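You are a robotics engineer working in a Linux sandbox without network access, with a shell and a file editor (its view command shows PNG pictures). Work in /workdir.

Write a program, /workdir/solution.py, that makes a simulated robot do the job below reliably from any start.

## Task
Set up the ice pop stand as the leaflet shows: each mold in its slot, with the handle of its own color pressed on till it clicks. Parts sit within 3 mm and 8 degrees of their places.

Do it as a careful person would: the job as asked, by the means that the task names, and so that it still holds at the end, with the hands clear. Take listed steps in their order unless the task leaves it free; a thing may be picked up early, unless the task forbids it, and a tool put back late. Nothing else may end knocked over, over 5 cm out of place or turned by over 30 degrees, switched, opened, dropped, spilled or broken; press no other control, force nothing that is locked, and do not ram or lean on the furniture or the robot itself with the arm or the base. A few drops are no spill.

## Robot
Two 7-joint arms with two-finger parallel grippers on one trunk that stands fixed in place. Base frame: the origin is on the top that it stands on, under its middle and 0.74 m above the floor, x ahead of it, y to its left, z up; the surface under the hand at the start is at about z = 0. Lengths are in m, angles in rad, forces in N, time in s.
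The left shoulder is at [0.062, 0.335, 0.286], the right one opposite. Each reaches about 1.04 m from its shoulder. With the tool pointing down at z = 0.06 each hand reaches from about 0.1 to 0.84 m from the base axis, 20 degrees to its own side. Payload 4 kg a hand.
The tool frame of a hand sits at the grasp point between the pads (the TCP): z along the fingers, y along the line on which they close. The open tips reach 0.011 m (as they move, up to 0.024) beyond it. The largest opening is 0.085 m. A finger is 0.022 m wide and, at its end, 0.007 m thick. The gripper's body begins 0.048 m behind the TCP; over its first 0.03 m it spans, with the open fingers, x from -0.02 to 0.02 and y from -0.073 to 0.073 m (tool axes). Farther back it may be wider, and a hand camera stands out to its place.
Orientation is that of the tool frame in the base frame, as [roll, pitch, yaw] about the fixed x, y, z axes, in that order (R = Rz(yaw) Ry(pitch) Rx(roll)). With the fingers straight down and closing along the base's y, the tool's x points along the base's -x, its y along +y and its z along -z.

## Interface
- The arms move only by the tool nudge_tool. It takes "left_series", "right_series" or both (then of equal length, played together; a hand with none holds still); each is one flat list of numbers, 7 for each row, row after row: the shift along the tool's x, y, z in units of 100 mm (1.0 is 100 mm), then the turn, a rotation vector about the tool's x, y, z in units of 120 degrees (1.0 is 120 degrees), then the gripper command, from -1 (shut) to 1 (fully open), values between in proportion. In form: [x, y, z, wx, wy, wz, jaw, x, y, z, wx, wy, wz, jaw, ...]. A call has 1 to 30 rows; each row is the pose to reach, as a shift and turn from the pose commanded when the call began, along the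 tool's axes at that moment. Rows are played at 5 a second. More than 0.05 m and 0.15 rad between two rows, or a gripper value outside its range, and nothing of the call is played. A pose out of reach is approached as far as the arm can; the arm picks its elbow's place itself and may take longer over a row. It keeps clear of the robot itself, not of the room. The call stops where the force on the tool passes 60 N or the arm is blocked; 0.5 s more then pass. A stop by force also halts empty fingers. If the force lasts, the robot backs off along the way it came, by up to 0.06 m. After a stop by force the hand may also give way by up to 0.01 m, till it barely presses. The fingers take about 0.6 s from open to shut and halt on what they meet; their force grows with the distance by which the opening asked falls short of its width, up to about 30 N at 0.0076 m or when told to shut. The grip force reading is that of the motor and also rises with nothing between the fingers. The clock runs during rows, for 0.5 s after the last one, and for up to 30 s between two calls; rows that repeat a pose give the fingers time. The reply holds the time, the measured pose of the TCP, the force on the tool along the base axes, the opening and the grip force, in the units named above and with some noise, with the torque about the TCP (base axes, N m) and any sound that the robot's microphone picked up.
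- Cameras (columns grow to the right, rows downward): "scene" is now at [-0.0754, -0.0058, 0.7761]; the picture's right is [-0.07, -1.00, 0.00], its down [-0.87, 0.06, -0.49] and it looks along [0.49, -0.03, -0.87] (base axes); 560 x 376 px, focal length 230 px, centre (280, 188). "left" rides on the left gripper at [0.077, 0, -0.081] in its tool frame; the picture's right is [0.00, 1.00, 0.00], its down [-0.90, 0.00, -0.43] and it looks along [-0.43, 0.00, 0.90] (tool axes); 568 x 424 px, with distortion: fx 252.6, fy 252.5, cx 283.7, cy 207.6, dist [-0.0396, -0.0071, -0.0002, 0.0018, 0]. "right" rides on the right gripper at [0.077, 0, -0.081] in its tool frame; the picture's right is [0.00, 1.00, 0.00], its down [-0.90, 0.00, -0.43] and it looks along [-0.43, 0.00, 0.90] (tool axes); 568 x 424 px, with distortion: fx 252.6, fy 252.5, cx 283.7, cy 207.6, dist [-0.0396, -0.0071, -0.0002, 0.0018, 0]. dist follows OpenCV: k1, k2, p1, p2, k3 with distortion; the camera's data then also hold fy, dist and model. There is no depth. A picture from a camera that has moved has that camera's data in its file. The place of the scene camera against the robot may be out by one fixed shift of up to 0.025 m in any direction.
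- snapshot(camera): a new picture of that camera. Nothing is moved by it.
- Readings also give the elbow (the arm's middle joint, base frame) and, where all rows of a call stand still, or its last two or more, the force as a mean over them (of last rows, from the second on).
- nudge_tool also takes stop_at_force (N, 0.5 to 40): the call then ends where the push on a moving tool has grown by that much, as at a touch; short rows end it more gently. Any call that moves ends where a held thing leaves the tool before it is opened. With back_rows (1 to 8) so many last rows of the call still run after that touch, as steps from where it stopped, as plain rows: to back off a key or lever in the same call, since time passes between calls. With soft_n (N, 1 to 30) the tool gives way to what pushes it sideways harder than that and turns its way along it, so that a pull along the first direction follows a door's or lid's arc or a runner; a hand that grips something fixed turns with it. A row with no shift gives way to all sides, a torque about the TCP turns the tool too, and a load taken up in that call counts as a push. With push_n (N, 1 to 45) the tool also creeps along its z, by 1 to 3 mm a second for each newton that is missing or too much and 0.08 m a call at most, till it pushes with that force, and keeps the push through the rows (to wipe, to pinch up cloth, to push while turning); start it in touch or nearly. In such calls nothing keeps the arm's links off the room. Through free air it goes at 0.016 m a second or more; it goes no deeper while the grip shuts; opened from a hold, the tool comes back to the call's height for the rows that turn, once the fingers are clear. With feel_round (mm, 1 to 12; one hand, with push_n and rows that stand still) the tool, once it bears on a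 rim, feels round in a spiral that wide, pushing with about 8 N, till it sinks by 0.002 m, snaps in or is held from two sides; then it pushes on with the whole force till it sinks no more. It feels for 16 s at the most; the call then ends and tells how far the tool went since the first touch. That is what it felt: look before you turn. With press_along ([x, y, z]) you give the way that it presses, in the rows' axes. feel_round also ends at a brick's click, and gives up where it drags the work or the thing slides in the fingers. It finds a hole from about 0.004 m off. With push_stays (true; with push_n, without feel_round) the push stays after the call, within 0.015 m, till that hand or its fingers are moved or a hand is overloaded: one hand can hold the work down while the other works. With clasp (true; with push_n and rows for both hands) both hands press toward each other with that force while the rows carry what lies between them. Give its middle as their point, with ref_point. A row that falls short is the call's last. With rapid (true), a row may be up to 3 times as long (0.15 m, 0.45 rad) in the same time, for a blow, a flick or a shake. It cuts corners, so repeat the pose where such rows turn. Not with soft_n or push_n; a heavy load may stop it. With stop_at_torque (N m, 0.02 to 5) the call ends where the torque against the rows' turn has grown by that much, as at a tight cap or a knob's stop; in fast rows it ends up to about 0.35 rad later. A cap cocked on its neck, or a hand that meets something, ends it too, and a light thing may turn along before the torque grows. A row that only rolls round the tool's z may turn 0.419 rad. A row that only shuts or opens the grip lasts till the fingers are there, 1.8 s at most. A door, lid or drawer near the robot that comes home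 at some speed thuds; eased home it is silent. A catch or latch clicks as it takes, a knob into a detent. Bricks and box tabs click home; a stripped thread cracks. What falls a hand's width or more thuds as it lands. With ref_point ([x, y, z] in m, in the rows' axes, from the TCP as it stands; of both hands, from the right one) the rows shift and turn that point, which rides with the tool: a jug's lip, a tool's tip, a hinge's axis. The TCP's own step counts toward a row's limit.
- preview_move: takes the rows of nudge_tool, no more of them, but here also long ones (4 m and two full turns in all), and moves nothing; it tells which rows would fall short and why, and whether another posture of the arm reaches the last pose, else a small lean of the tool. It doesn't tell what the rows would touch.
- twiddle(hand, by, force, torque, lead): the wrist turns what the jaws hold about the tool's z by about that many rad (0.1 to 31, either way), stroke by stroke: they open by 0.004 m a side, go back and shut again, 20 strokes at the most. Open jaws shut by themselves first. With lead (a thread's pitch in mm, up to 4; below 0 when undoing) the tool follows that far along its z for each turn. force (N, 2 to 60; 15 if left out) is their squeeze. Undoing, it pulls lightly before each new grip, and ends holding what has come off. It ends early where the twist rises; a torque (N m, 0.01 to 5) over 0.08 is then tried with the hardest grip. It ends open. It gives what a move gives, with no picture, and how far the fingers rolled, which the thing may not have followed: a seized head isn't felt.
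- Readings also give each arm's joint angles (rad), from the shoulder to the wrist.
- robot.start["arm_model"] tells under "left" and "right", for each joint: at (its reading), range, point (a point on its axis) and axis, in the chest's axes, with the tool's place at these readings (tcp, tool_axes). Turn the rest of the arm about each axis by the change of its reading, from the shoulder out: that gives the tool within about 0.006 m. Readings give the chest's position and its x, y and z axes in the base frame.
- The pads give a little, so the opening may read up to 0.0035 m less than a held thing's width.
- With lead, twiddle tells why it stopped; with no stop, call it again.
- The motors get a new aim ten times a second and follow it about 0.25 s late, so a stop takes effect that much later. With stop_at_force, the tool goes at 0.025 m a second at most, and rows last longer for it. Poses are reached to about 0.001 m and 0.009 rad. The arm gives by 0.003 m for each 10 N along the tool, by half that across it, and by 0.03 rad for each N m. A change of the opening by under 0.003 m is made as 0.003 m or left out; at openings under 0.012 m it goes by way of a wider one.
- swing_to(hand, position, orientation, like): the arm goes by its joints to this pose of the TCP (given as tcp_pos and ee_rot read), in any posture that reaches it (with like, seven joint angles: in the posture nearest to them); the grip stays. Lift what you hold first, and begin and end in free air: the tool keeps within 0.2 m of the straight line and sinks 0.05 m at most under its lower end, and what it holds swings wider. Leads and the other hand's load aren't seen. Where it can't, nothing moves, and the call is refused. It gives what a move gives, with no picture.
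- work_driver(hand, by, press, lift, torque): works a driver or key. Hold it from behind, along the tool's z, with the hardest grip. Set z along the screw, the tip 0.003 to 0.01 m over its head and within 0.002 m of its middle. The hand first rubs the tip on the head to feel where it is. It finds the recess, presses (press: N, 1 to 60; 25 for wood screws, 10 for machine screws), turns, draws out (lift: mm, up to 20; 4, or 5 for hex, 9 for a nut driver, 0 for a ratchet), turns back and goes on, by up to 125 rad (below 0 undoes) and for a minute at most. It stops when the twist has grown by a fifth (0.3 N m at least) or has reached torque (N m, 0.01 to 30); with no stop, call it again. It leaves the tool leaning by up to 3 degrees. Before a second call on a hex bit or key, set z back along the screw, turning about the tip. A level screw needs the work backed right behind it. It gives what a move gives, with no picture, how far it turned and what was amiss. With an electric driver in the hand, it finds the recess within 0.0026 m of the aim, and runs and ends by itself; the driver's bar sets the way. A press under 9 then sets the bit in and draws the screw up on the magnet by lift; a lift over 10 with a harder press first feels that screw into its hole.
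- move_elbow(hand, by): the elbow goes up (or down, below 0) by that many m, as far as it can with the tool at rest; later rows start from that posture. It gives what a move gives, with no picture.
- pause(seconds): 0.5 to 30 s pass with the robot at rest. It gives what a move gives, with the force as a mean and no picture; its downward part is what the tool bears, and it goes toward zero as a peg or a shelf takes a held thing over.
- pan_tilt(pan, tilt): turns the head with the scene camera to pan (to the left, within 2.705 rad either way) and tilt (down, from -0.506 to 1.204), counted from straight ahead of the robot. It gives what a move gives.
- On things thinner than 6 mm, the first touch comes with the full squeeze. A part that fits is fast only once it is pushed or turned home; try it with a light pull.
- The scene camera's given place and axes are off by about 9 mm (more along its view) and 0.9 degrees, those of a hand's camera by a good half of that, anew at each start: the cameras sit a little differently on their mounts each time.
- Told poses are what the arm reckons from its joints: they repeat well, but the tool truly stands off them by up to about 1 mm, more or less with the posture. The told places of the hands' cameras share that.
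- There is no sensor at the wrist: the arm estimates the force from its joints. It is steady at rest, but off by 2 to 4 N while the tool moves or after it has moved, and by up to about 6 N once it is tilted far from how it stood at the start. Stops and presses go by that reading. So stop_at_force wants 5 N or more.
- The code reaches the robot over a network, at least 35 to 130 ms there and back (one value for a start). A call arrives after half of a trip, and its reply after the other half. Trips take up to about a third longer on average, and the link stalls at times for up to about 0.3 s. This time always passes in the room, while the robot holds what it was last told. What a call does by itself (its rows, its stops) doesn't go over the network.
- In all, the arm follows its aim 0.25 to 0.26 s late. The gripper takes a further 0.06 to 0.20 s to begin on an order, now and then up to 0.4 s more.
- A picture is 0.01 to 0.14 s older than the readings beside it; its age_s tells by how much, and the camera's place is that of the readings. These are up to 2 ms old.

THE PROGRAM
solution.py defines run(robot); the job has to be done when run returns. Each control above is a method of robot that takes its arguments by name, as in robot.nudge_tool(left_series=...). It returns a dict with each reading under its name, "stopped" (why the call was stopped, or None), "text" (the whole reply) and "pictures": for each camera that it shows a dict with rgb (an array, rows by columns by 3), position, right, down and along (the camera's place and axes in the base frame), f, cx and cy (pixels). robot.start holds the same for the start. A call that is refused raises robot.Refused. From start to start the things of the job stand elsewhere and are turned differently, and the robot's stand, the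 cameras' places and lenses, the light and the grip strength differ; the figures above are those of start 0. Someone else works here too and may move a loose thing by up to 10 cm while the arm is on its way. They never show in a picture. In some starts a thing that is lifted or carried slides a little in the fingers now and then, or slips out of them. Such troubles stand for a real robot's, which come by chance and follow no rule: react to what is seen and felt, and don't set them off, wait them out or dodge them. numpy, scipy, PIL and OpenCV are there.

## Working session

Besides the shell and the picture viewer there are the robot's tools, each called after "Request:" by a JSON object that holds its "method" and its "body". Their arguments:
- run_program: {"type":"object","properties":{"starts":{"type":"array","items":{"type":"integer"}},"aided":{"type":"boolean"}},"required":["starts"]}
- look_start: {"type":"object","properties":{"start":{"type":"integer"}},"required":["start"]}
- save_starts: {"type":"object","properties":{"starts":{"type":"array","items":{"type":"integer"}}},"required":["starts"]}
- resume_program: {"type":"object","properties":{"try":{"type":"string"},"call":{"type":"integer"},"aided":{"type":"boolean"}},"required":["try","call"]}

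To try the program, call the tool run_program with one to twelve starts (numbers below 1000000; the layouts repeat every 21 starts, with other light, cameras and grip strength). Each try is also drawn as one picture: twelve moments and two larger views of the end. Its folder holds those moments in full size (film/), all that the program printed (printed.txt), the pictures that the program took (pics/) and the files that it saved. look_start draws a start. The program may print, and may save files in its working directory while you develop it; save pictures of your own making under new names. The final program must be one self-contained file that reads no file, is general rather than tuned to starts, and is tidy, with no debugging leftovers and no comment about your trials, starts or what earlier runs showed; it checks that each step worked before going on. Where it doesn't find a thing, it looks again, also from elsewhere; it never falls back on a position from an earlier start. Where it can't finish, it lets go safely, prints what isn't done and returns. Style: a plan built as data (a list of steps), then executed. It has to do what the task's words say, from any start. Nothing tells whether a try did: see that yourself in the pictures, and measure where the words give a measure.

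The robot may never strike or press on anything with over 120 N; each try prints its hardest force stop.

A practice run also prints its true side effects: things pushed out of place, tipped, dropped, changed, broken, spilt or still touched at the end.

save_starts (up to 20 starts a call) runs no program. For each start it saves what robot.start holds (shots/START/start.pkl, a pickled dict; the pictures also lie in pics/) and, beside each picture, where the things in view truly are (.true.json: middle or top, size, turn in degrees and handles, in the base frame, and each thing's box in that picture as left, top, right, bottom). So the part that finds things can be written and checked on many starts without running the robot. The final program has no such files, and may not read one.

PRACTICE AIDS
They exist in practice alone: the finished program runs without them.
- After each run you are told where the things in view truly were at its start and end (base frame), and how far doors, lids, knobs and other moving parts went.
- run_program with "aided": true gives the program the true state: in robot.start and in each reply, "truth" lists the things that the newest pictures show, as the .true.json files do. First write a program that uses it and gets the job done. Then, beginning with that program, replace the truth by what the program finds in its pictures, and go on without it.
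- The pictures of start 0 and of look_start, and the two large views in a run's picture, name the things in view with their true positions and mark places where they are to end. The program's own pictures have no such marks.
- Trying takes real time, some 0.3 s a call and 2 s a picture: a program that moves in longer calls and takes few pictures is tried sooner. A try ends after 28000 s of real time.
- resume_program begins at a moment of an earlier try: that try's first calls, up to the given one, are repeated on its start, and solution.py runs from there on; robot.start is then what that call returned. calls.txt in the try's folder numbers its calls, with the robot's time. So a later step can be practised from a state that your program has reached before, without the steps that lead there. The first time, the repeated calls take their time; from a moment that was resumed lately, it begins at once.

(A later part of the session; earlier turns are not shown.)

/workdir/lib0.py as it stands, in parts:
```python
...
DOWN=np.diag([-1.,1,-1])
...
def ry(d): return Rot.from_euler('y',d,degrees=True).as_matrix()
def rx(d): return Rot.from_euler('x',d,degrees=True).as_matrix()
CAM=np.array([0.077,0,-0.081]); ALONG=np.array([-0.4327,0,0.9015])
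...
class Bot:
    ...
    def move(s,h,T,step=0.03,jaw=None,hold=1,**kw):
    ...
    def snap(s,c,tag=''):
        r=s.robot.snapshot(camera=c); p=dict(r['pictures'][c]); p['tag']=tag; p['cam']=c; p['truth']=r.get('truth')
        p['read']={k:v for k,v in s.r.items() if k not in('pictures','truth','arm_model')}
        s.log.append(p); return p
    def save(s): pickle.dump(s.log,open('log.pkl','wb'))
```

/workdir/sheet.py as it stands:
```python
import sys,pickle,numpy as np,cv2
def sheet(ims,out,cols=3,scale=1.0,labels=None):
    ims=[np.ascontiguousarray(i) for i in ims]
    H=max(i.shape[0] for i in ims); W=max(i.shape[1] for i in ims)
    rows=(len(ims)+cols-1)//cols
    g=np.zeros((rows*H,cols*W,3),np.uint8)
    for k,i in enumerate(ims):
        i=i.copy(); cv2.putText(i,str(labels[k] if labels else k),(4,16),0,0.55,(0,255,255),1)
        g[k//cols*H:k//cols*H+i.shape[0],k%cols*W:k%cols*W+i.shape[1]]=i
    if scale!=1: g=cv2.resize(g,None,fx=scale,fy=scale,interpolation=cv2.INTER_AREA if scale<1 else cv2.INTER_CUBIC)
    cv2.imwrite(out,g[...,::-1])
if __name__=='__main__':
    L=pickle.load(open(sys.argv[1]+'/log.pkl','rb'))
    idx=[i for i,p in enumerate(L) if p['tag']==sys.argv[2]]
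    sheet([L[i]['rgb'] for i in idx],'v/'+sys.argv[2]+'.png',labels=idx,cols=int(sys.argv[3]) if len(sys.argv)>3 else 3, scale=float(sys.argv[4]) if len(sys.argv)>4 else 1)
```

View /workdir/v/a.png

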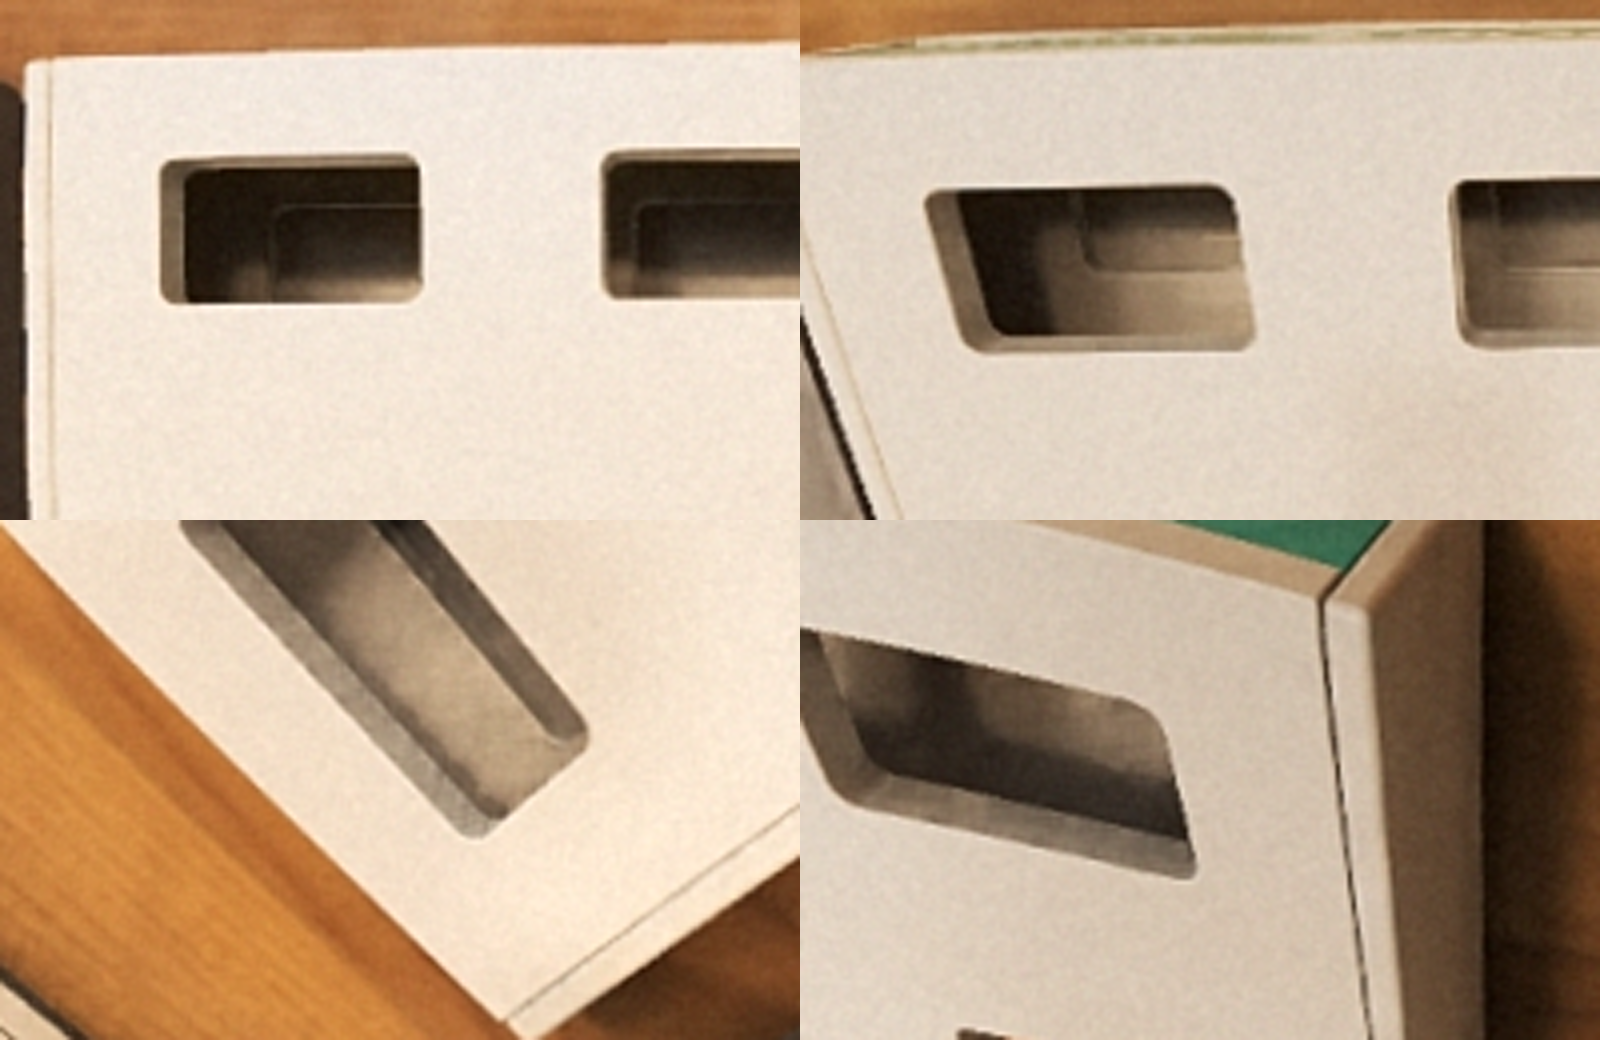

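View /workdir/v/b.png

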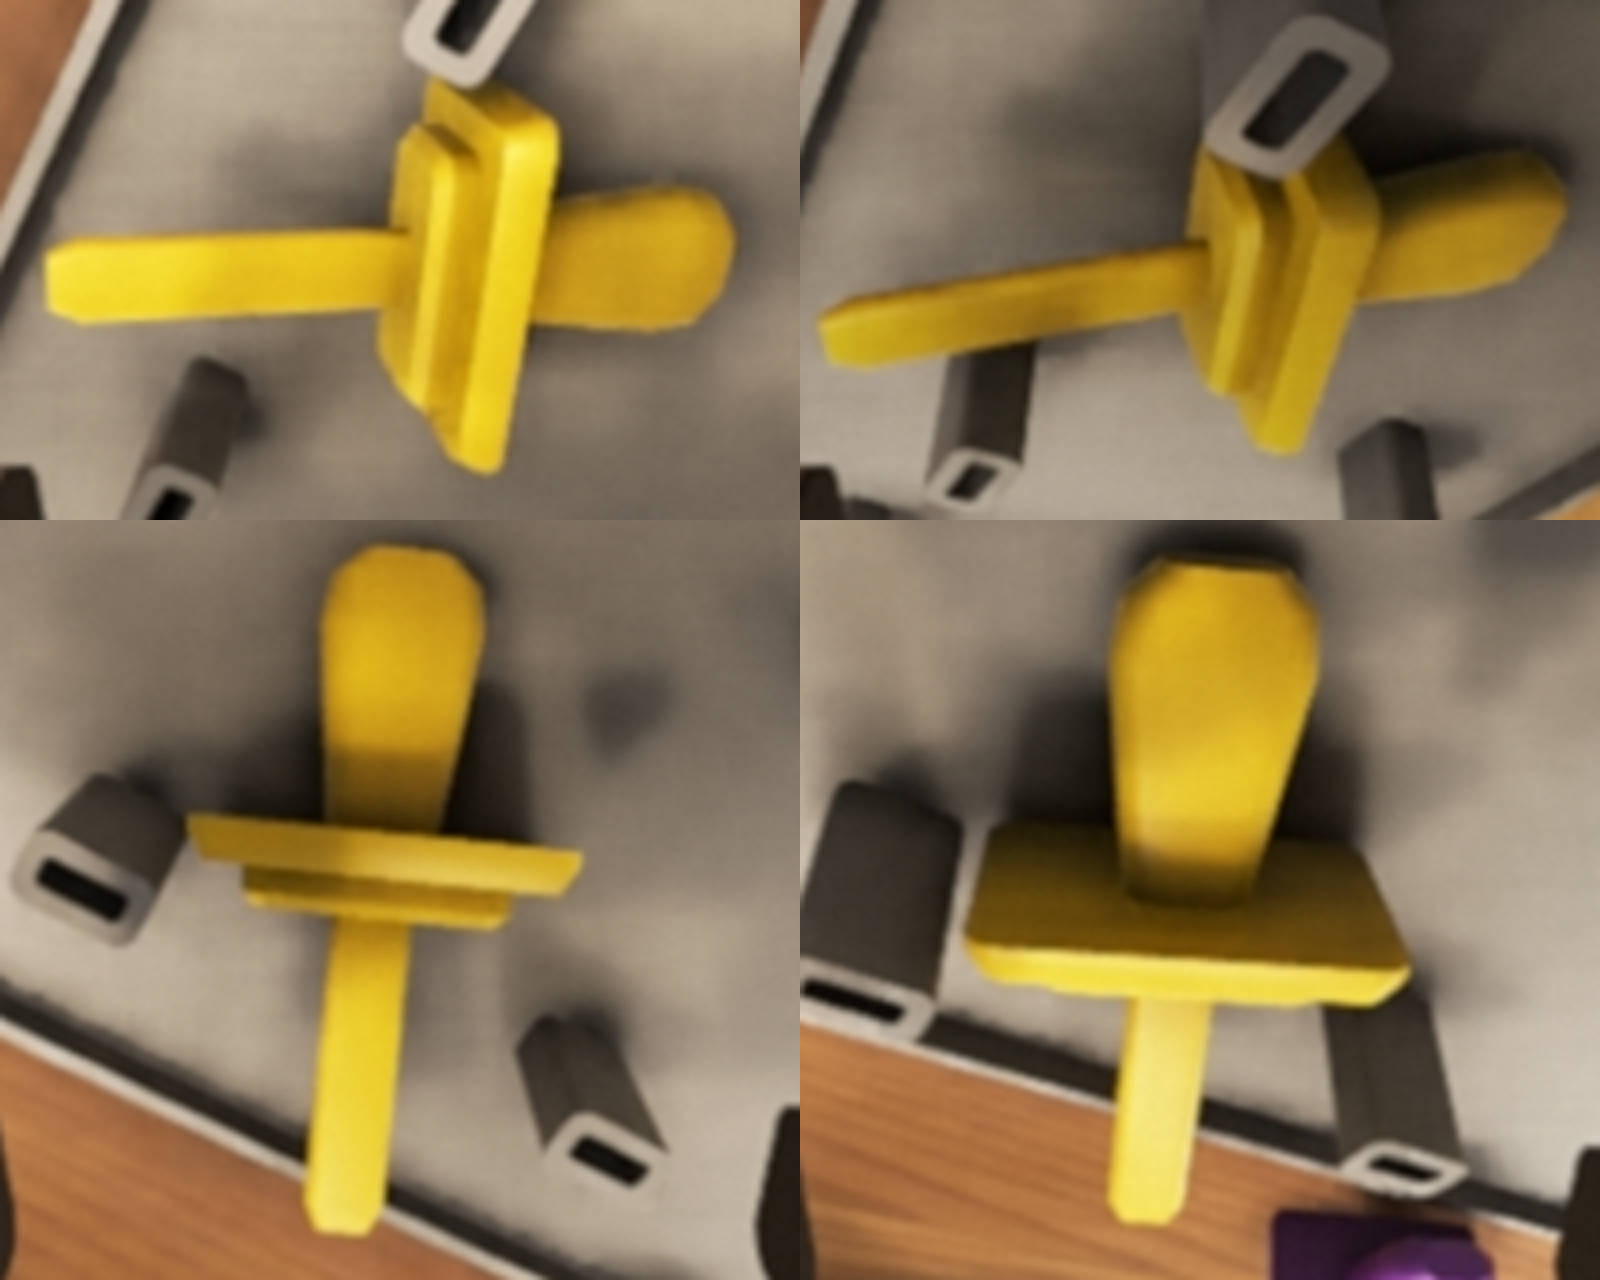

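View /workdir/v/jaw.png

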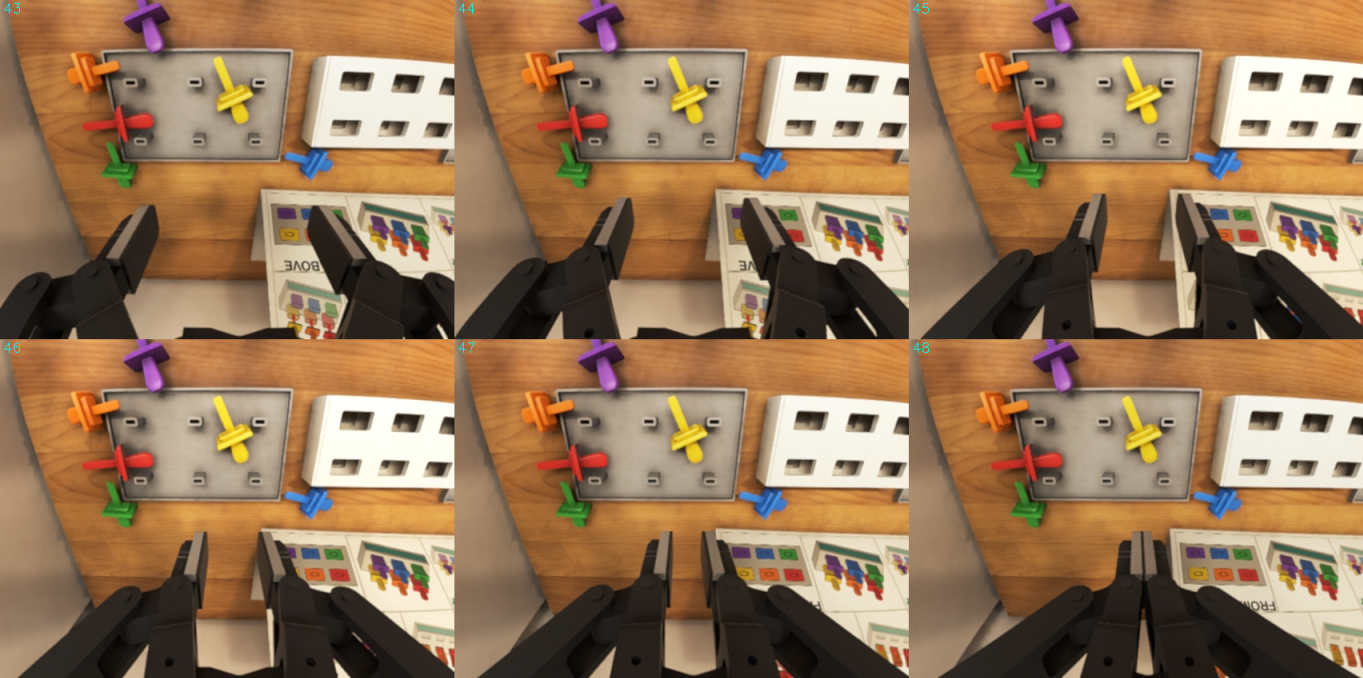

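```bash
cd /workdir; cat > vis0.py <<'EOF'
import pickle, numpy as np, cv2
from scipy.spatial.transform import Rotation as Rot
from scipy.optimize import least_squares
np.set_printoptions(precision=4, suppress=True, linewidth=170)
def T_(R=None,p=(0,0,0)):
    T=np.eye(4)
    if R is not None: T[:3,:3]=R
    T[:3,3]=p; return T
def tw(x): return T_(Rot.from_rotvec(x[3:6]).as_matrix(),x[:3])
def rz(a): return Rot.from_euler('z',a).as_matrix()
def ap(T,P): return P@T[:3,:3].T+T[:3,3]
def told(p):
    R=np.c_[p['right'],p['down'],p['along']]; u,_,v=np.linalg.svd(R); return T_(u@v,p['position'])
def proj(p,T,P):
    Q=(P-T[:3,3])@T[:3,:3]; x=Q[...,0]/Q[...,2]; y=Q[...,1]/Q[...,2]
    k1,k2,p1,p2,k3=p.get('dist',np.zeros(5)); r=x*x+y*y; g=1+r*(k1+r*(k2+r*k3))
    return np.stack([p['f']*(x*g+2*p1*x*y+p2*(r+2*x*x))+p['cx'],p.get('fy',p['f'])*(y*g+p1*(r+2*y*y)+2*p2*x*y)+p['cy']],-1)
def samp(img,uv): return cv2.remap(img,uv[...,0].astype(np.float32),uv[...,1].astype(np.float32),cv2.INTER_LINEAR,borderMode=cv2.BORDER_REPLICATE)
EOF
cat > cal0.py <<'EOF'
from vis0 import *
L=pickle.load(open('runs/004_start0/log.pkl','rb'))
def holes(g):
    px,py,a,b=g
    P=[];N=[]
    for i in(-1,0,1):
        for j in(-.5,.5):
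            for s in(-1,1):
                for t in np.linspace(-1,1,9): P.append([i*px+t*(a-.005),j*py+s*b,0]);N.append([0,s,0])
                for t in np.linspace(-1,1,5): P.append([i*px+s*a,j*py+t*(b-.005),0]);N.append([s,0,0])
    return np.array(P),np.array(N,float)
out={}
for h in('left','right'):
    V=[p for p in L if p['tag']=='stand' and p['cam']==h]
    x=np.r_[np.zeros(6),0.315,-0.063,0.048,-np.pi/2,0.072,0.06,0.021,0.012]
    def model(x):
        P,N=holes(x[10:14]); S=T_(rz(x[9]),x[6:9]); return ap(S,P),N@S[:3,:3].T
    for rng in(10,8,5,3,2,2,2):
        obs=[]
        P,N=model(x)
        for p in V:
            T=told(p)@tw(x[:6]); u=proj(p,T,P); tn=np.cross(N,[0,0,1]); t=proj(p,T,P+1e-4*tn)-u; n=np.c_[t[:,1],-t[:,0]]; n/=np.linalg.norm(n,axis=1)[:,None]
            n*=np.sign(((proj(p,T,P+1e-4*N)-u)*n).sum(1))[:,None]
            s=np.arange(-rng-1,rng+1.01,0.25)
            g=cv2.GaussianBlur((p['rgb'].astype(np.float32).mean(2)/255)**2.2,(0,0),0.6)
            pr=samp(g,u[:,None]+s[None,:,None]*n[:,None]); d=pr[:,4:]-pr[:,:-4]; ss=s[2:-2]
            k=d[:,1:-1].argmax(1)+1; i=np.arange(len(k)); a,b,c=d[i,k-1],d[i,k],d[i,k+1]
            off=ss[k]+0.25*np.clip(0.5*(a-c)/np.minimum(a-2*b+c,-1e-9),-1,1)
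            ok=(b>0.04)&(u[:,0]>3)&(u[:,0]<564)&(u[:,1]>3)&(u[:,1]<250)&(pr[:,-1]>0.35)
            obs.append((ok,(u+off[:,None]*n)[ok],n[ok]))
        def res(x):
            P,N=model(x)
            return np.concatenate([((proj(p,told(p)@tw(x[:6]),P[ok])-u)*n).sum(1) for p,(ok,u,n) in zip(V,obs)])
        x=least_squares(res,x,loss='cauchy',f_scale=max(0.3,rng/5),x_scale=0.001).x
    r=res(x); print(h,'fix',x[:3]*1000,np.degrees(x[3:6]),'stand',x[6:9]*1000,np.degrees(x[9]),'geo',x[10:]*1000,'med',np.median(abs(r)),len(r))
    P,N=model(x)
    print([round(float(np.median(abs(((proj(p,told(p)@tw(x[:6]),P[ok])-u)*n).sum(1)))),2) for p,(ok,u,n) in zip(V,obs)])
    out[h]=tw(x[:6])
    p=V[0]; r_=p['read']; Tt=T_(Rot.from_euler('xyz',r_[h+'_ee_rot']).as_matrix(),r_[h+'_tcp_pos'])
    for p in V[:10]:
        r_=p['read']; Tt=T_(Rot.from_euler('xyz',r_[h+'_ee_rot']).as_matrix(),r_[h+'_tcp_pos']); M=np.linalg.inv(Tt)@told(p); print(M[:3,3]*1000,Rot.from_matrix(M[:3,:3]).as_euler('xyz',degrees=True),p['age_s'])
pickle.dump(out,open('fix0.pkl','wb'))
EOF
python3 cal0.py
```

```text
left fix [ 0.2045 -5.0799  8.8457] [-0.1361 -0.0411  0.5295] stand [315.8877 -62.5942  47.6344] -89.89360394311687 geo [72.1062 62.1142 21.6558 11.9975] med 0.20798067095426775 1242
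[0.19, 0.21, 0.19, 0.35, 0.13, 0.21, 0.21, 0.22, 0.19, 0.2]
[ 76.2616   0.5026 -81.1469] [-25.6396   0.0915  90.0679] 0.021
[ 76.7635   0.3682 -81.5458] [-25.6782   0.012   90.0655] 0.038
[ 76.3936   0.4549 -81.5679] [-25.6172   0.1131  90.0328] 0.043
[ 76.4807  -0.2544 -81.4477] [-25.6766  -0.0206  90.1391] 0.043
[ 76.7574  -0.7381 -81.4319] [-25.5237  -0.1055  90.0803] 0.031
[ 77.4449  -0.4379 -81.367 ] [-25.3168  -0.0173  90.138 ] 0.033
[ 76.3476  -0.36   -81.3715] [-25.5461  -0.0968  90.0525] 0.041
[ 76.5519   0.3736 -81.0067] [-25.6059   0.0322  90.0749] 0.033
[ 76.3561   0.2858 -81.4275] [-25.6052   0.0046  90.0377] 0.025
[ 76.3308   0.2062 -81.3314] [-25.4858   0.0869  90.1601] 0.031
right fix [-2.6055  1.7722  3.7339] [ 0.47   -0.172   0.0089] stand [315.4537 -62.877   47.1009] -90.13145646039453 geo [72.0402 61.9932 21.6284 11.9153] med 0.21979425228710564 1348
[0.18, 0.18, 0.24, 0.18, 0.26, 0.23, 0.21, 0.25, 0.21, 0.32]
[ 76.7997  -0.3505 -80.4995] [-25.6193   0.1278  90.085 ] 0.04
[ 76.6997  -0.1894 -80.5001] [-25.6194   0.0498  90.061 ] 0.014
[ 76.2812   0.0162 -80.8491] [-25.56    -0.0117  90.0378] 0.045
[ 76.6671  -0.1704 -80.7004] [-25.5469   0.1484  90.0176] 0.025
[ 76.9465  -0.0965 -80.7697] [-25.3397   0.1183  90.0489] 0.014
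[ 76.7381   0.2374 -81.0533] [-25.3229  -0.0981  90.0543] 0.039
[ 76.816    0.1795 -80.8146] [-25.426    0.1195  90.1055] 0.021
[ 76.7945   0.283  -80.808 ] [-25.5398  -0.0139  90.184 ] 0.036
[ 76.8556   0.006  -80.8732] [-25.6299   0.0306  90.0386] 0.019
[ 76.9195   0.5233 -80.4618] [-25.6306   0.0751  90.1545] 0.015
```

Request:
{"method": "save_starts", "body": {"starts": [21,22,23,24,25,26,27,28,29,30,31,32,33,34,35,36,37,38,39,40]}}

```text
shots/21: start.pkl, pics/000_scene.true.json, pics/000_right.true.json, pics/000_left.true.json
shots/22: start.pkl, pics/000_scene.true.json, pics/000_right.true.json, pics/000_left.true.json
shots/23: start.pkl, pics/000_scene.true.json, pics/000_right.true.json, pics/000_left.true.json
shots/24: start.pkl, pics/000_scene.true.json, pics/000_right.true.json, pics/000_left.true.json
shots/25: start.pkl, pics/000_scene.true.json, pics/000_right.true.json, pics/000_left.true.json
shots/26: start.pkl, pics/000_scene.true.json, pics/000_right.true.json, pics/000_left.true.json
shots/27: start.pkl, pics/000_scene.true.json, pics/000_right.true.json, pics/000_left.true.json
shots/28: start.pkl, pics/000_scene.true.json, pics/000_right.true.json, pics/000_left.true.json
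shots/29: start.pkl, pics/000_scene.true.json, pics/000_right.true.json, pics/000_left.true.json
shots/30: start.pkl, pics/000_scene.true.json, pics/000_right.true.json, pics/000_left.true.json
shots/31: start.pkl, pics/000_scene.true.json, pics/000_right.true.json, pics/000_left.true.json
shots/32: start.pkl, pics/000_scene.true.json, pics/000_right.true.json, pics/000_left.true.json
shots/33: start.pkl, pics/000_scene.true.json, pics/000_right.true.json, pics/000_left.true.json
shots/34: start.pkl, pics/000_scene.true.json, pics/000_right.true.json, pics/000_left.true.json
shots/35: start.pkl, pics/000_scene.true.json, pics/000_right.true.json, pics/000_left.true.json
shots/36: start.pkl, pics/000_scene.true.json, pics/000_right.true.json, pics/000_left.true.json
shots/37: start.pkl, pics/000_scene.true.json, pics/000_right.true.json, pics/000_left.true.json
shots/38: start.pkl, pics/000_scene.true.json, pics/000_right.true.json, pics/000_left.true.json
shots/39: start.pkl, pics/000_scene.true.json, pics/000_right.true.json, pics/000_left.true.json
shots/40: start.pkl, pics/000_scene.true.json, pics/000_right.true.json, pics/000_left.true.json
```

```bash
cd /workdir; python3 -c "
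import pickle, numpy as np, cv2
from sheet import sheet
ims=[];lab=[]
for i in range(21):
    s=pickle.load(open(f'shots/{i}/start.pkl','rb'))
    for c in('left','right'): ims.append(s['pictures'][c]['rgb'][:280]); lab.append(f'{i}{c[0]}')
sheet(ims,'v/hands.png',cols=5,scale=0.6,labels=lab)
"
```

```text
(no output)
```

View /workdir/v/hands.png

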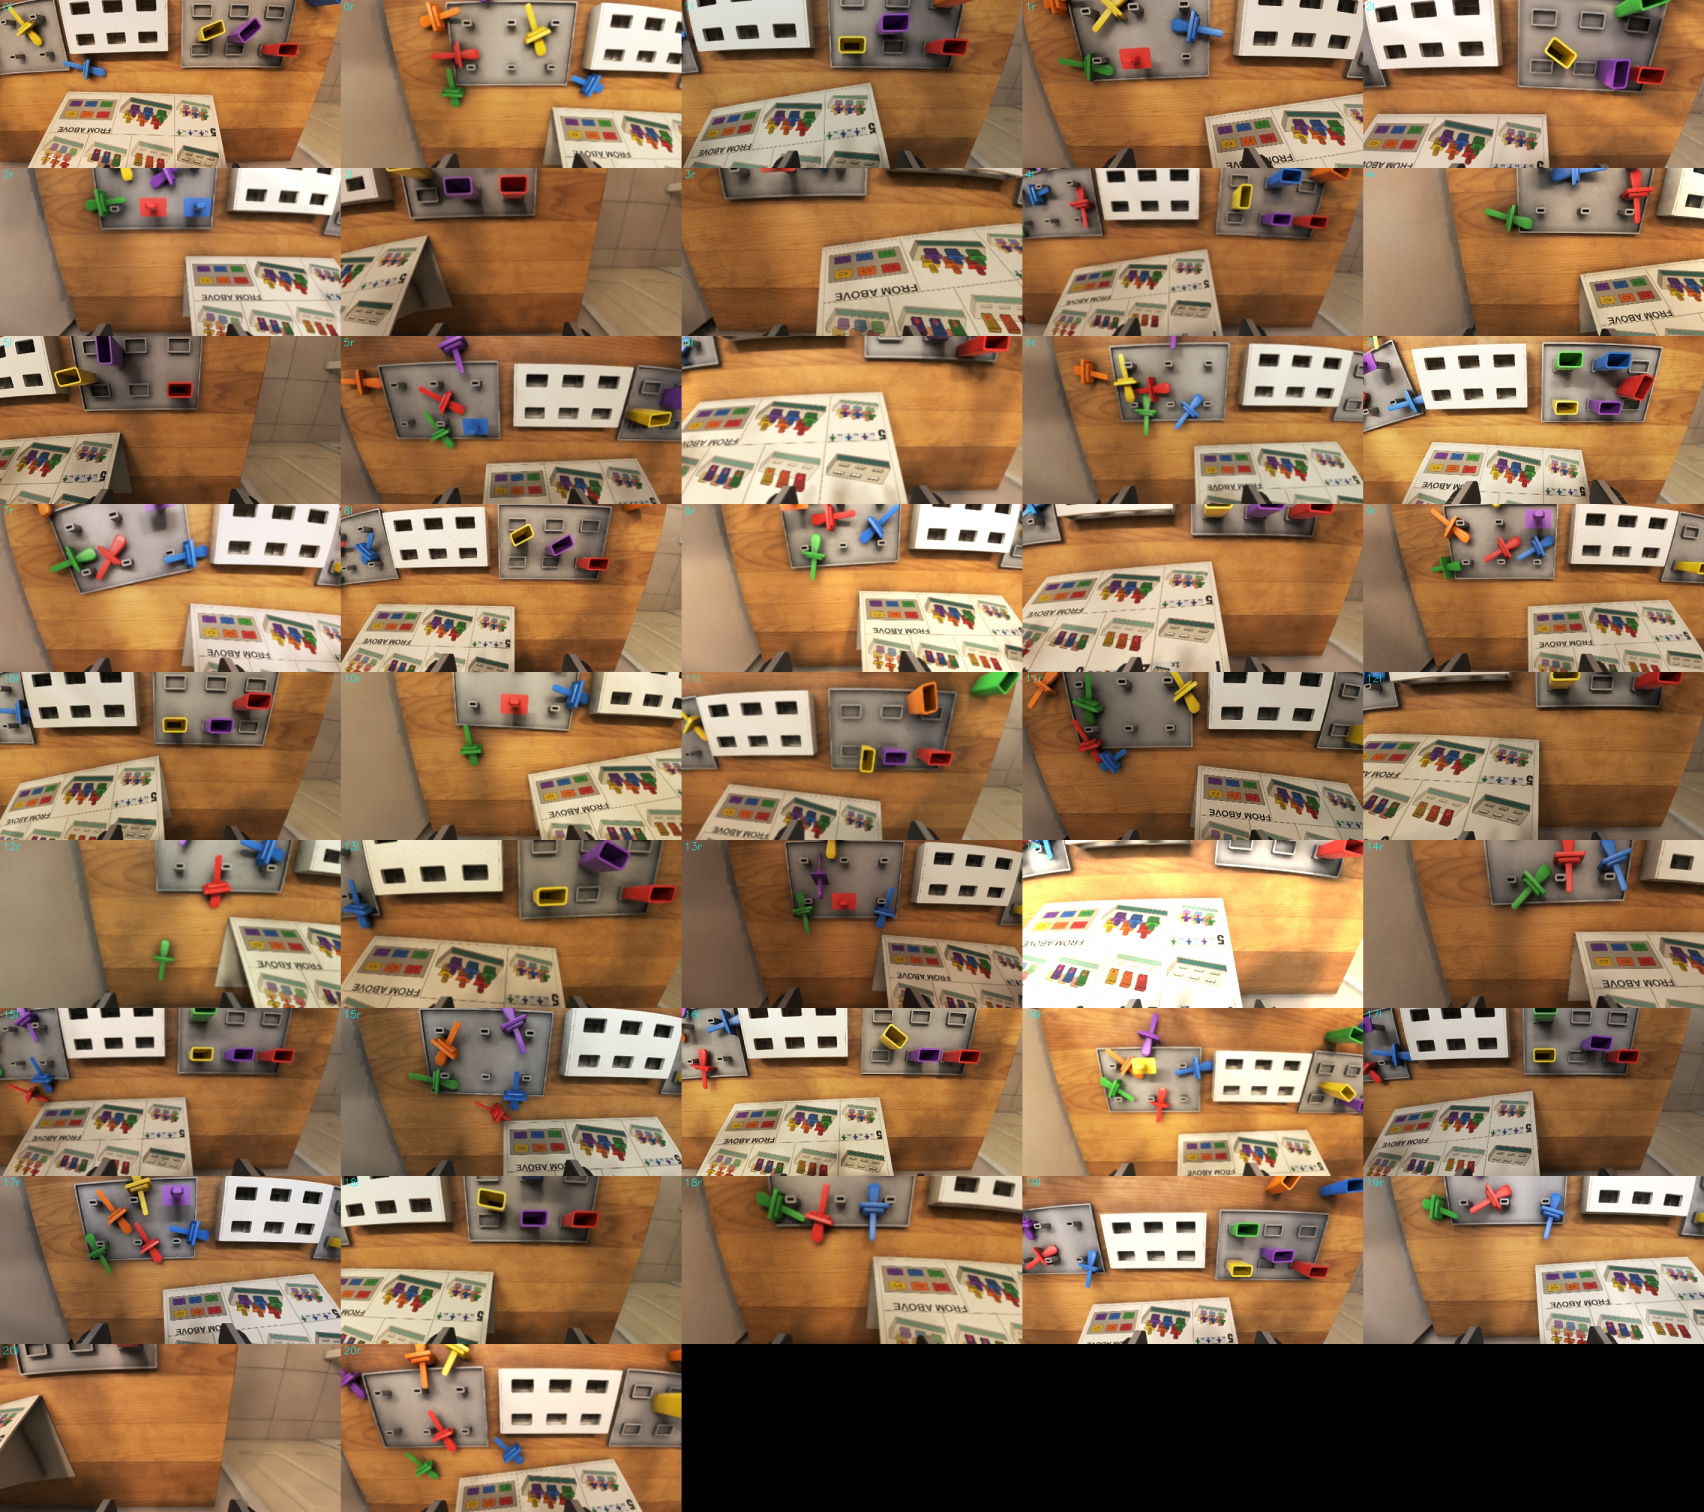

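```bash
cd /workdir; cat > shape0.py <<'EOF'
from vis0 import *
import sys
from sheet import sheet
L=pickle.load(open('runs/004_start0/log.pkl','rb')); FIX=pickle.load(open('fix0.pkl','rb'))
def ring(a,b,r,z,n=4):
    out=[]
    for q,(sx,sy) in enumerate(((1,1),(-1,1),(-1,-1),(1,-1))):
        for t in np.linspace(0,np.pi/2,n)+q*np.pi/2: out.append([sx*(a-r)+r*np.cos(t),sy*(b-r)+r*np.sin(t),z])
    return out
def loft(*secs): return np.array(sum([ring(*s) for s in secs],[]))/1000
def mold(g): return [loft((g['a0'],g['b0'],g['r0'],0),(g['a1'],g['b1'],g['r1'],g['H']))]
def handle(g): return [
    loft((g['ta'],g['tb'],1,0),(g['sa'],g['sb'],g['sr'],g['tz']),(g['sa'],g['sb'],g['sr'],g['z1']+1)),
    loft((g['pa0'],g['pb0'],g['pr'],g['z1']),(g['pa'],g['pb'],g['pr'],g['z1']+2),(g['pa'],g['pb'],g['pr'],g['z2']+1)),
    loft((g['la0'],g['lb0'],g['lr'],g['z2']),(g['la'],g['lb'],g['lr'],g['z3'])),
    loft((g['ga0'],g['gb0'],g['gr'],g['z3']-1),(g['ga1'],g['gb1'],g['gr'],g['z4']),(g['ga2'],g['gb2'],g['gr'],g['z5']),(g['ga3'],g['gb3'],2,g['H']))]
def contour(p,T,parts,X,step=2.0):
    U=[proj(p,T,ap(X,q)) for q in parts]; H=[cv2.convexHull(u.astype(np.float32),returnPoints=False,clockwise=False)[:,0] for u in U]
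    out=[];off=0
    for k,(u,h) in enumerate(zip(U,H)):
        for a,b in zip(h,np.roll(h,-1)):
            d=u[b]-u[a]; l=np.linalg.norm(d)
            if l<0.3: continue
            n=np.array([d[1],-d[0]])/l; m=max(1,int(l/step))
            for t in (np.arange(m)+.5)/m:
                c=u[a]+t*d
                if any(cv2.pointPolygonTest(U[j][H[j]].astype(np.float32),tuple(map(float,c+e*n)),True)>-0.3 for j in range(len(U)) if j!=k for e in(0,3)): continue
                out.append((off+a,off+b,t,n[0],n[1],c[0],c[1],min(1,l/step)))
        off+=len(u)
    return np.array(out)
def hs(rgb):
    h=cv2.cvtColor(rgb,cv2.COLOR_RGB2HSV_FULL).astype(np.float32); return h[...,0]*360/256,h[...,1]/255,h[...,2]/255
RANGE={'yellow':(41,62,.5),'purple':(255,330,.3),'green':(80,150,.35),'blue':(195,240,.35),'red':(350,372,.6)}
def mask(p,c):
    h,s,v=hs(p['rgb']); lo,hi,sm=RANGE[c]; return ((((h-lo)%360)<hi-lo)&(s>sm)&(v>.12)).astype(np.float32)
def fit(shape,g,free,objs,name):
    x=np.r_[np.zeros(6*len(objs)),[g[k] for k in free]]
    def unpack(x):
        gg=dict(g); gg.update(zip(free,x[6*len(objs):])); return shape(gg),[o[1]@tw(x[6*i:6*i+6]*[1e-3,1e-3,1e-3,.02,.02,.02]) for i,o in enumerate(objs)],gg
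    x0=x.copy()
    for it,rng in enumerate((8,6,4,3,2,2,2,1.5,1.5)):
        parts,X,gg=unpack(x); obs=[]
        for i,(c,_,idx) in enumerate(objs):
            for j in idx:
                p=L[j]; T=told(p)@FIX[p['cam']]; C=contour(p,T,parts,X[i]); n=C[:,3:5]; u=C[:,5:7]
                s=np.arange(-rng-2,rng+2.01,.25); pts=u[:,None]+s[None,:,None]*n[:,None]
                m=samp(cv2.GaussianBlur(mask(p,c),(0,0),.7),pts); d=m[:,:-16]-m[:,16:]; d=d-0.01*abs(s[8:-8]); k=d.argmax(1); a=np.arange(len(k)); ok=d[a,k]>.8
                s0=s[8:-8][k]; s2=np.arange(-3,3.01,.25); rgb=samp(p['rgb'].astype(np.float32)/255,u[:,None]+(s0[:,None]+s2)[...,None]*n[:,None])**GAM
                A,B=rgb[:,:3].mean(1),rgb[:,-3:].mean(1); w=((rgb-B[:,None])*(A-B)[:,None]).sum(2)/(((A-B)**2).sum(1)[:,None]+1e-6)
                e=s0-3-.125+.25*np.clip(w,0,1).sum(1)
                ok&=(rgb[:,-1].max(1)>.2**GAM)&(u[:,0]>5)&(u[:,0]<562)&(u[:,1]>5)
                obs.append((i,p,T,C[ok],(u+e[:,None]*n)[ok]))
        def res(x):
            parts,X,_=unpack(x); V=np.vstack(parts); r=[]
            for i,p,T,C,u in obs:
                U=proj(p,T,ap(X[i],V)); q=U[C[:,0].astype(int)]*(1-C[:,2:3])+U[C[:,1].astype(int)]*C[:,2:3]; r.append(((q-u)*C[:,3:5]).sum(1)*C[:,7]**.5)
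            return np.r_[np.concatenate(r),(x-x0)[6*len(objs):]*(0.3 if it>2 else 30)]
        x=least_squares(res,x,loss='soft_l1',f_scale=.4,max_nfev=8).x
    parts,X,gg=unpack(x); print({k:round(float(v),1) for k,v in gg.items()},np.median(abs(res(x))))
    for X_ in X: print(ap(X_,np.array([0,0,gg['H']/2000]))*1000,np.degrees(np.arctan2(X_[1,0],X_[0,0])),np.degrees(np.arccos(X_[2,2])),'lowest',ap(X_,np.vstack(parts))[:,2].min()*1000)
    ims=[]
    for i,p,T,C,u in obs[:12]:
        C=contour(p,T,parts,X[i],1); c=C[:,5:7].mean(0); s=3; M=np.array([[s,0,200-s*c[0]],[0,s,200-s*c[1]]]); im=cv2.warpAffine(p['rgb'],M,(400,400),flags=cv2.INTER_CUBIC)
        for q in C[:,5:7]@M[:,:2].T+M[:,2]: cv2.circle(im,(int(round(q[0])),int(round(q[1]))),0,(0,0,255),-1)
        ims.append(im)
    sheet(ims,f'v/{name}.png',cols=4)
def place(c,yaw,tilt,H): 
    R=rz(np.radians(yaw))@Rot.from_euler('x',tilt,degrees=True).as_matrix(); return T_(R,np.array(c)-R[:,2]*H/2000)
GAM=float(sys.argv[1])
g=dict(a0=19,b0=9.5,r0=3,a1=23,b1=13,r1=4,H=82)
fit(mold,g,list(g),[('yellow',place([.338,.145,.045],111,0,82),[5,6,7,8,9,10,11,12]),('purple',place([.338,.22,.045],134,0,82),[5,6,7,12]),('green',place([.191,.126,.041],122,0,82),[7,8,10,11])],'fm')
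g=dict(ta=4.5,tb=1.5,sa=6,sb=2.5,sr=1.5,tz=4,z1=50,pa0=19,pb0=9,pa=20,pb=10,pr=3,z2=56,z3=62,la0=25,lb0=15,la=27,lb=17,lr=4,ga0=9,gb0=4.5,gr=3,ga1=13,gb1=5,z4=90,ga2=11,gb2=5,z5=98,ga3=7,gb3=3,H=102)
fit(handle,g,list(g),[('yellow',place([.303,-.298,.023],114,108,102),[34,35,36,37,38,39,40,41,42,13,21,22]),('purple',place([.203,-.411,.014],108,75,102),[33,35,36,37,39,40,41]),('blue',place([.41,-.166,.019],160,108,102),[18,19,28,29])],'fh')
EOF
time python3 shape0.py 2.2;  python3 shape0.py 1
```

```text
{'a0': 17.7, 'b0': 7.4, 'r0': -1.7, 'a1': 23.0, 'b1': 13.0, 'r1': 4.9, 'H': 81.7} 0.21095269168186698
[338.5621 144.8192  45.4435] 110.69955939113562 0.8352503550561768 lowest 4.319481372777066
[337.6715 219.7646  45.2021] 133.58528090685806 1.497652462464381 lowest 4.015433154091909
[190.9177 125.9589  39.8596] 122.1549778576891 0.5431047386220511 lowest -1.191835046329491
{'ta': 3.9, 'tb': 0.9, 'sa': 6.7, 'sb': -0.2, 'sr': 0.8, 'tz': 4.0, 'z1': 48.9, 'pa0': 17.2, 'pb0': 7.3, 'pa': 19.3, 'pb': 8.3, 'pr': 2.2, 'z2': 55.1, 'z3': 60.7, 'la0': 24.9, 'lb0': 15.3, 'la': 26.8, 'lb': 17.0, 'lr': 3.4, 'ga0': 7.1, 'gb0': 5.0, 'gr': 4.0, 'ga1': 11.4, 'gb1': 5.2, 'z4': 90.3, 'ga2': 10.2, 'gb2': 5.3, 'z5': 97.3, 'ga3': 5.8, 'gb3': 4.1, 'H': 101.5} 0.29097413007947875
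[ 303.0379 -297.9051   23.3566] 113.84370592296447 108.01243127538942 lowest 3.7215861411730096
[ 203.2276 -411.4778   13.3613] 108.1440883794615 75.07812762879252 lowest -0.5819503905633011
[ 411.059  -165.5565   19.9087] 159.63402362464282 106.89388177944942 lowest -0.15390706216323463
{'a0': 17.7, 'b0': 7.4, 'r0': -1.1, 'a1': 23.1, 'b1': 13.1, 'r1': 5.0, 'H': 80.9} 0.20613907392840147
[338.5971 144.8534  45.8202] 110.93529597288229 0.8619028159964148 lowest 5.082354079409426
[337.8081 219.8038  45.2655] 133.71136002075022 1.730053051664789 lowest 4.4871626052178195
[190.5224 126.223   39.1237] 122.31723227242975 1.0331153779615523 lowest -1.708540699778687
{'ta': 3.9, 'tb': 0.8, 'sa': 6.0, 'sb': 0.8, 'sr': 1.1, 'tz': 4.0, 'z1': 49.1, 'pa0': 17.5, 'pb0': 8.1, 'pa': 19.4, 'pb': 9.2, 'pr': 3.6, 'z2': 55.1, 'z3': 61.0, 'la0': 24.7, 'lb0': 15.1, 'la': 26.6, 'lb': 16.9, 'lr': 2.9, 'ga0': 7.8, 'gb0': 4.6, 'gr': 4.0, 'ga1': 11.6, 'gb1': 5.3, 'z4': 90.4, 'ga2': 10.4, 'gb2': 5.3, 'z5': 97.6, 'ga3': 6.0, 'gb3': 4.1, 'H': 101.8} 0.2873284557357665
[ 303.1117 -297.8824   23.1546] 113.81045628957602 107.94915906974359 lowest 3.5574711119598645
[ 203.0263 -411.5668   13.353 ] 108.0515753422964 75.0857211522256 lowest -0.570793196300748
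[ 411.1111 -165.4289   19.8693] 159.87731888627744 106.96190248465591 lowest 0.11715799723601567
real	0m9.958s
user	0m15.390s
sys	0m0.530s
```

View /workdir/v/fh.png

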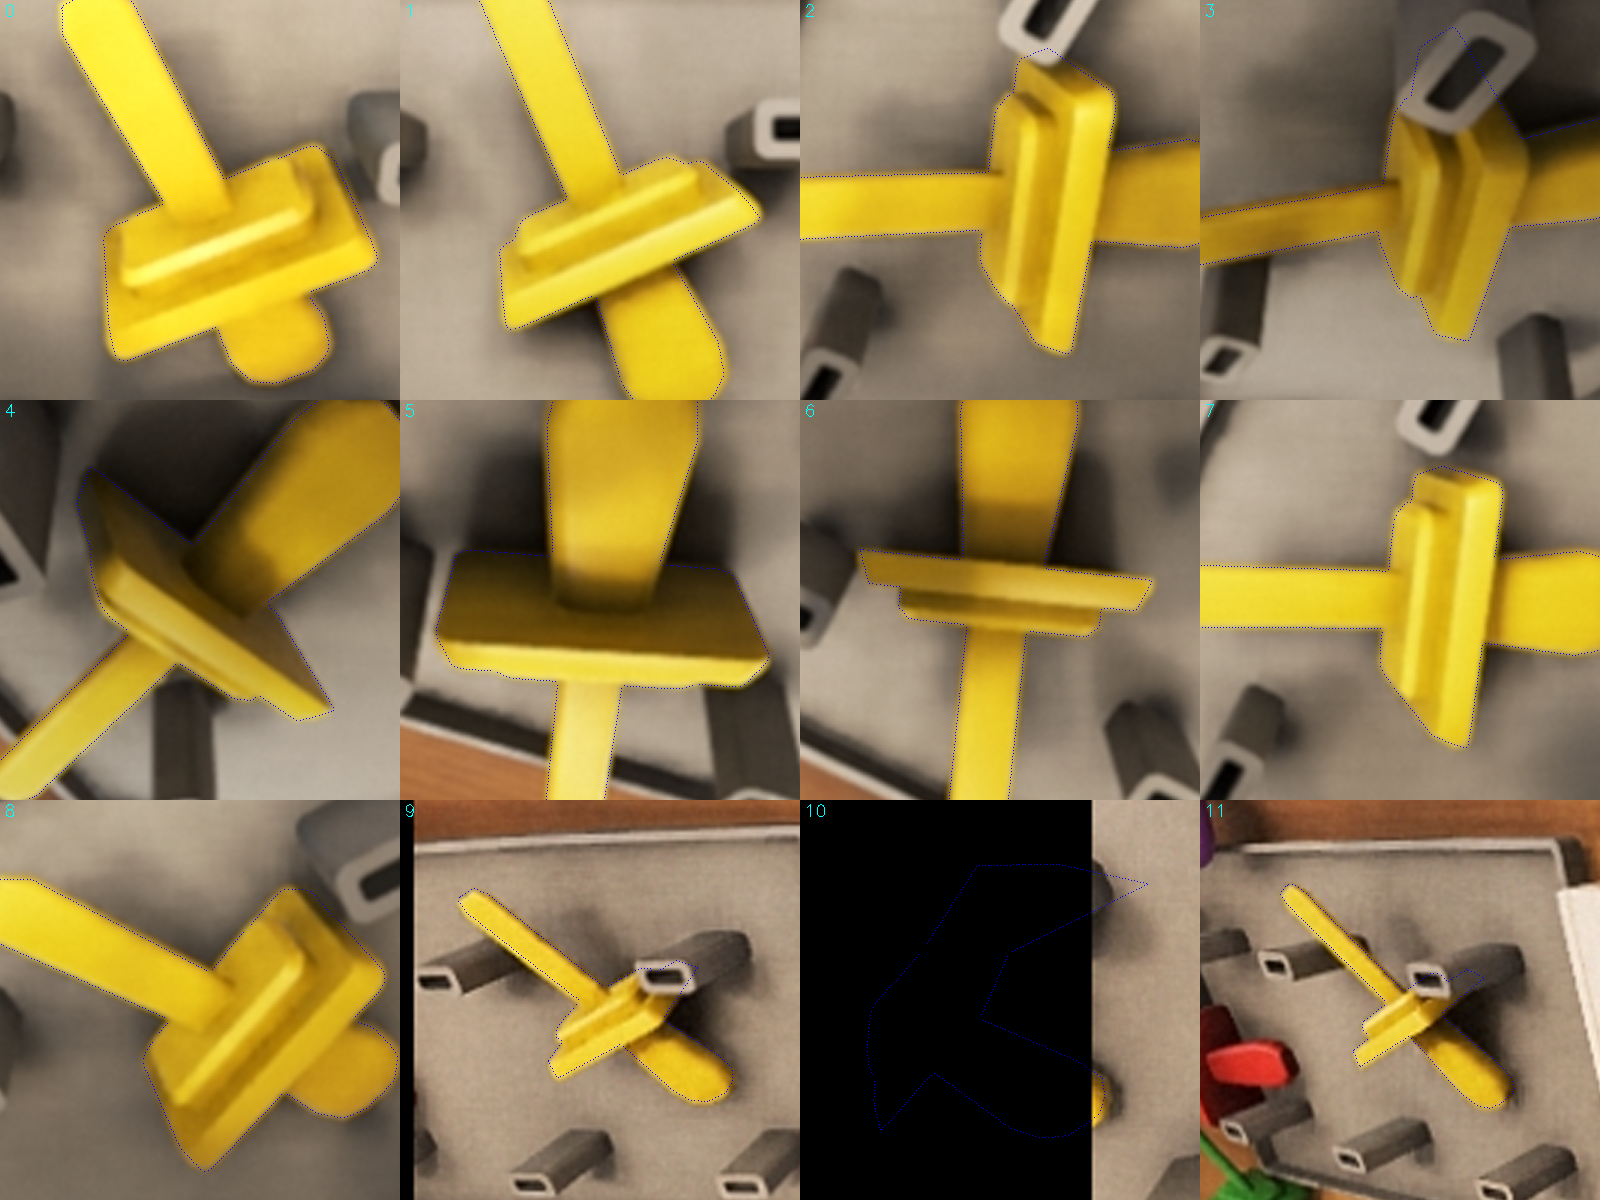

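```bash
cd /workdir; cat > solution.py <<'EOF'
import sys; sys.path.insert(0,'/workdir')
from lib0 import *
def run(robot):
    b=Bot(robot)
    try: go(b,robot)
    finally: b.save()
def go(b,robot):
    b.move('left',T_(DOWN,[0.3,0.3,0.3]))
    b.move('right',T_(DOWN,[0.3,-0.12,0.2]))
    R=rx(-90)@ry(25.6)@DOWN
    b.move('left',T_(R,np.array([0.27,0.13,0.28])-R@CAM))
    for yaw in(0,-90):
        b.move('right',T_(rz(yaw)@DOWN,[0.3,-0.12,0.2]))
        for j in (1,0,-0.5,-1):
            b.move('right',b.cmd['right'],jaw=j,hold=2); b.snap('left','hand'); b.snap('right','own')
    b.move('right',T_(rz(-180)@DOWN,[0.3,-0.12,0.2]),jaw=1);  b.snap('left','hand')
    b.move('right',T_(rz(-270)@DOWN,[0.3,-0.12,0.2]),jaw=1);  b.snap('left','hand')
    for k in range(3):
        b.r=robot.pause(seconds=0.5); b.snap('right','own')
    b.move('right',T_(rz(-90)@DOWN,[0.3,-0.12,0.2]),jaw=1)
    for k in range(3):
        b.snap('right','own'); b.r=robot.pause(seconds=0.5)
EOF
```

```text
(no output)
```

Request:
{"method": "run_program", "body": {"starts": [0]}}

```text
start 0: the program ran to its end; ended at 49 s after 46 calls; force stops 0; side effects: none; picture: runs/006_start0/film.png
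truly, at the start (base frame, m): ice pop mold middle [0.372, 0.31, 0.045], turned -90.0 degrees; ice pop mold middle [0.17, 0.28, 0.041], turned -159.0 degrees; ice pop mold middle [0.338, 0.145, 0.045], turned 111.0 degrees; ice pop mold middle [0.191, 0.126, 0.041], turned 122.0 degrees; ice pop mold middle [0.253, 0.401, 0.041], turned 64.0 degrees; ice pop mold middle [0.338, 0.22, 0.045], turned 134.0 degrees; ice pop handle middle [0.347, -0.471, 0.023], turned -178.0 degrees; ice pop handle middle [0.273, -0.496, 0.019], turned 9.0 degrees; ice pop handle middle [0.303, -0.298, 0.023], turned 114.0 degrees; ice pop handle middle [0.423, -0.49, 0.019], turned 86.0 degrees; ice pop handle middle [0.41, -0.166, 0.019], turned -20.0 degrees; ice pop handle middle [0.203, -0.411, 0.014], turned 108.0 degrees; parts tray middle [0.33, -0.348, 0.018], turned -90.0 degrees; leaflet middle [0.579, -0.034, 0.133], turned -92.0 degrees; ice pop stand middle [0.315, -0.063, 0.024], turned -90.0 degrees; parts tray middle [0.33, 0.222, 0.007], turned -90.0 degrees
truly, at the end (base frame, m): ice pop mold middle [0.372, 0.31, 0.045], turned -90.0 degrees; ice pop mold middle [0.17, 0.28, 0.041], turned -159.0 degrees; ice pop mold middle [0.338, 0.145, 0.045], turned 111.0 degrees; ice pop mold middle [0.253, 0.401, 0.041], turned 64.0 degrees; ice pop mold middle [0.338, 0.22, 0.045], turned 134.0 degrees; ice pop handle middle [0.347, -0.471, 0.023], turned -178.0 degrees; ice pop handle middle [0.273, -0.496, 0.019], turned 9.0 degrees; ice pop handle middle [0.303, -0.298, 0.023], turned 114.0 degrees; ice pop handle middle [0.423, -0.49, 0.019], turned 86.0 degrees; ice pop handle middle [0.41, -0.166, 0.019], turned -20.0 degrees; ice pop handle middle [0.203,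 -0.411, 0.014], turned 108.0 degrees; ice pop stand middle [0.315, -0.063, 0.024], turned -90.0 degrees; parts tray middle [0.33, -0.348, 0.018], turned -90.0 degrees; leaflet middle [0.579, -0.034, 0.133], turned -92.0 degrees; parts tray middle [0.33, 0.222, 0.007], turned -90.0 degrees
```

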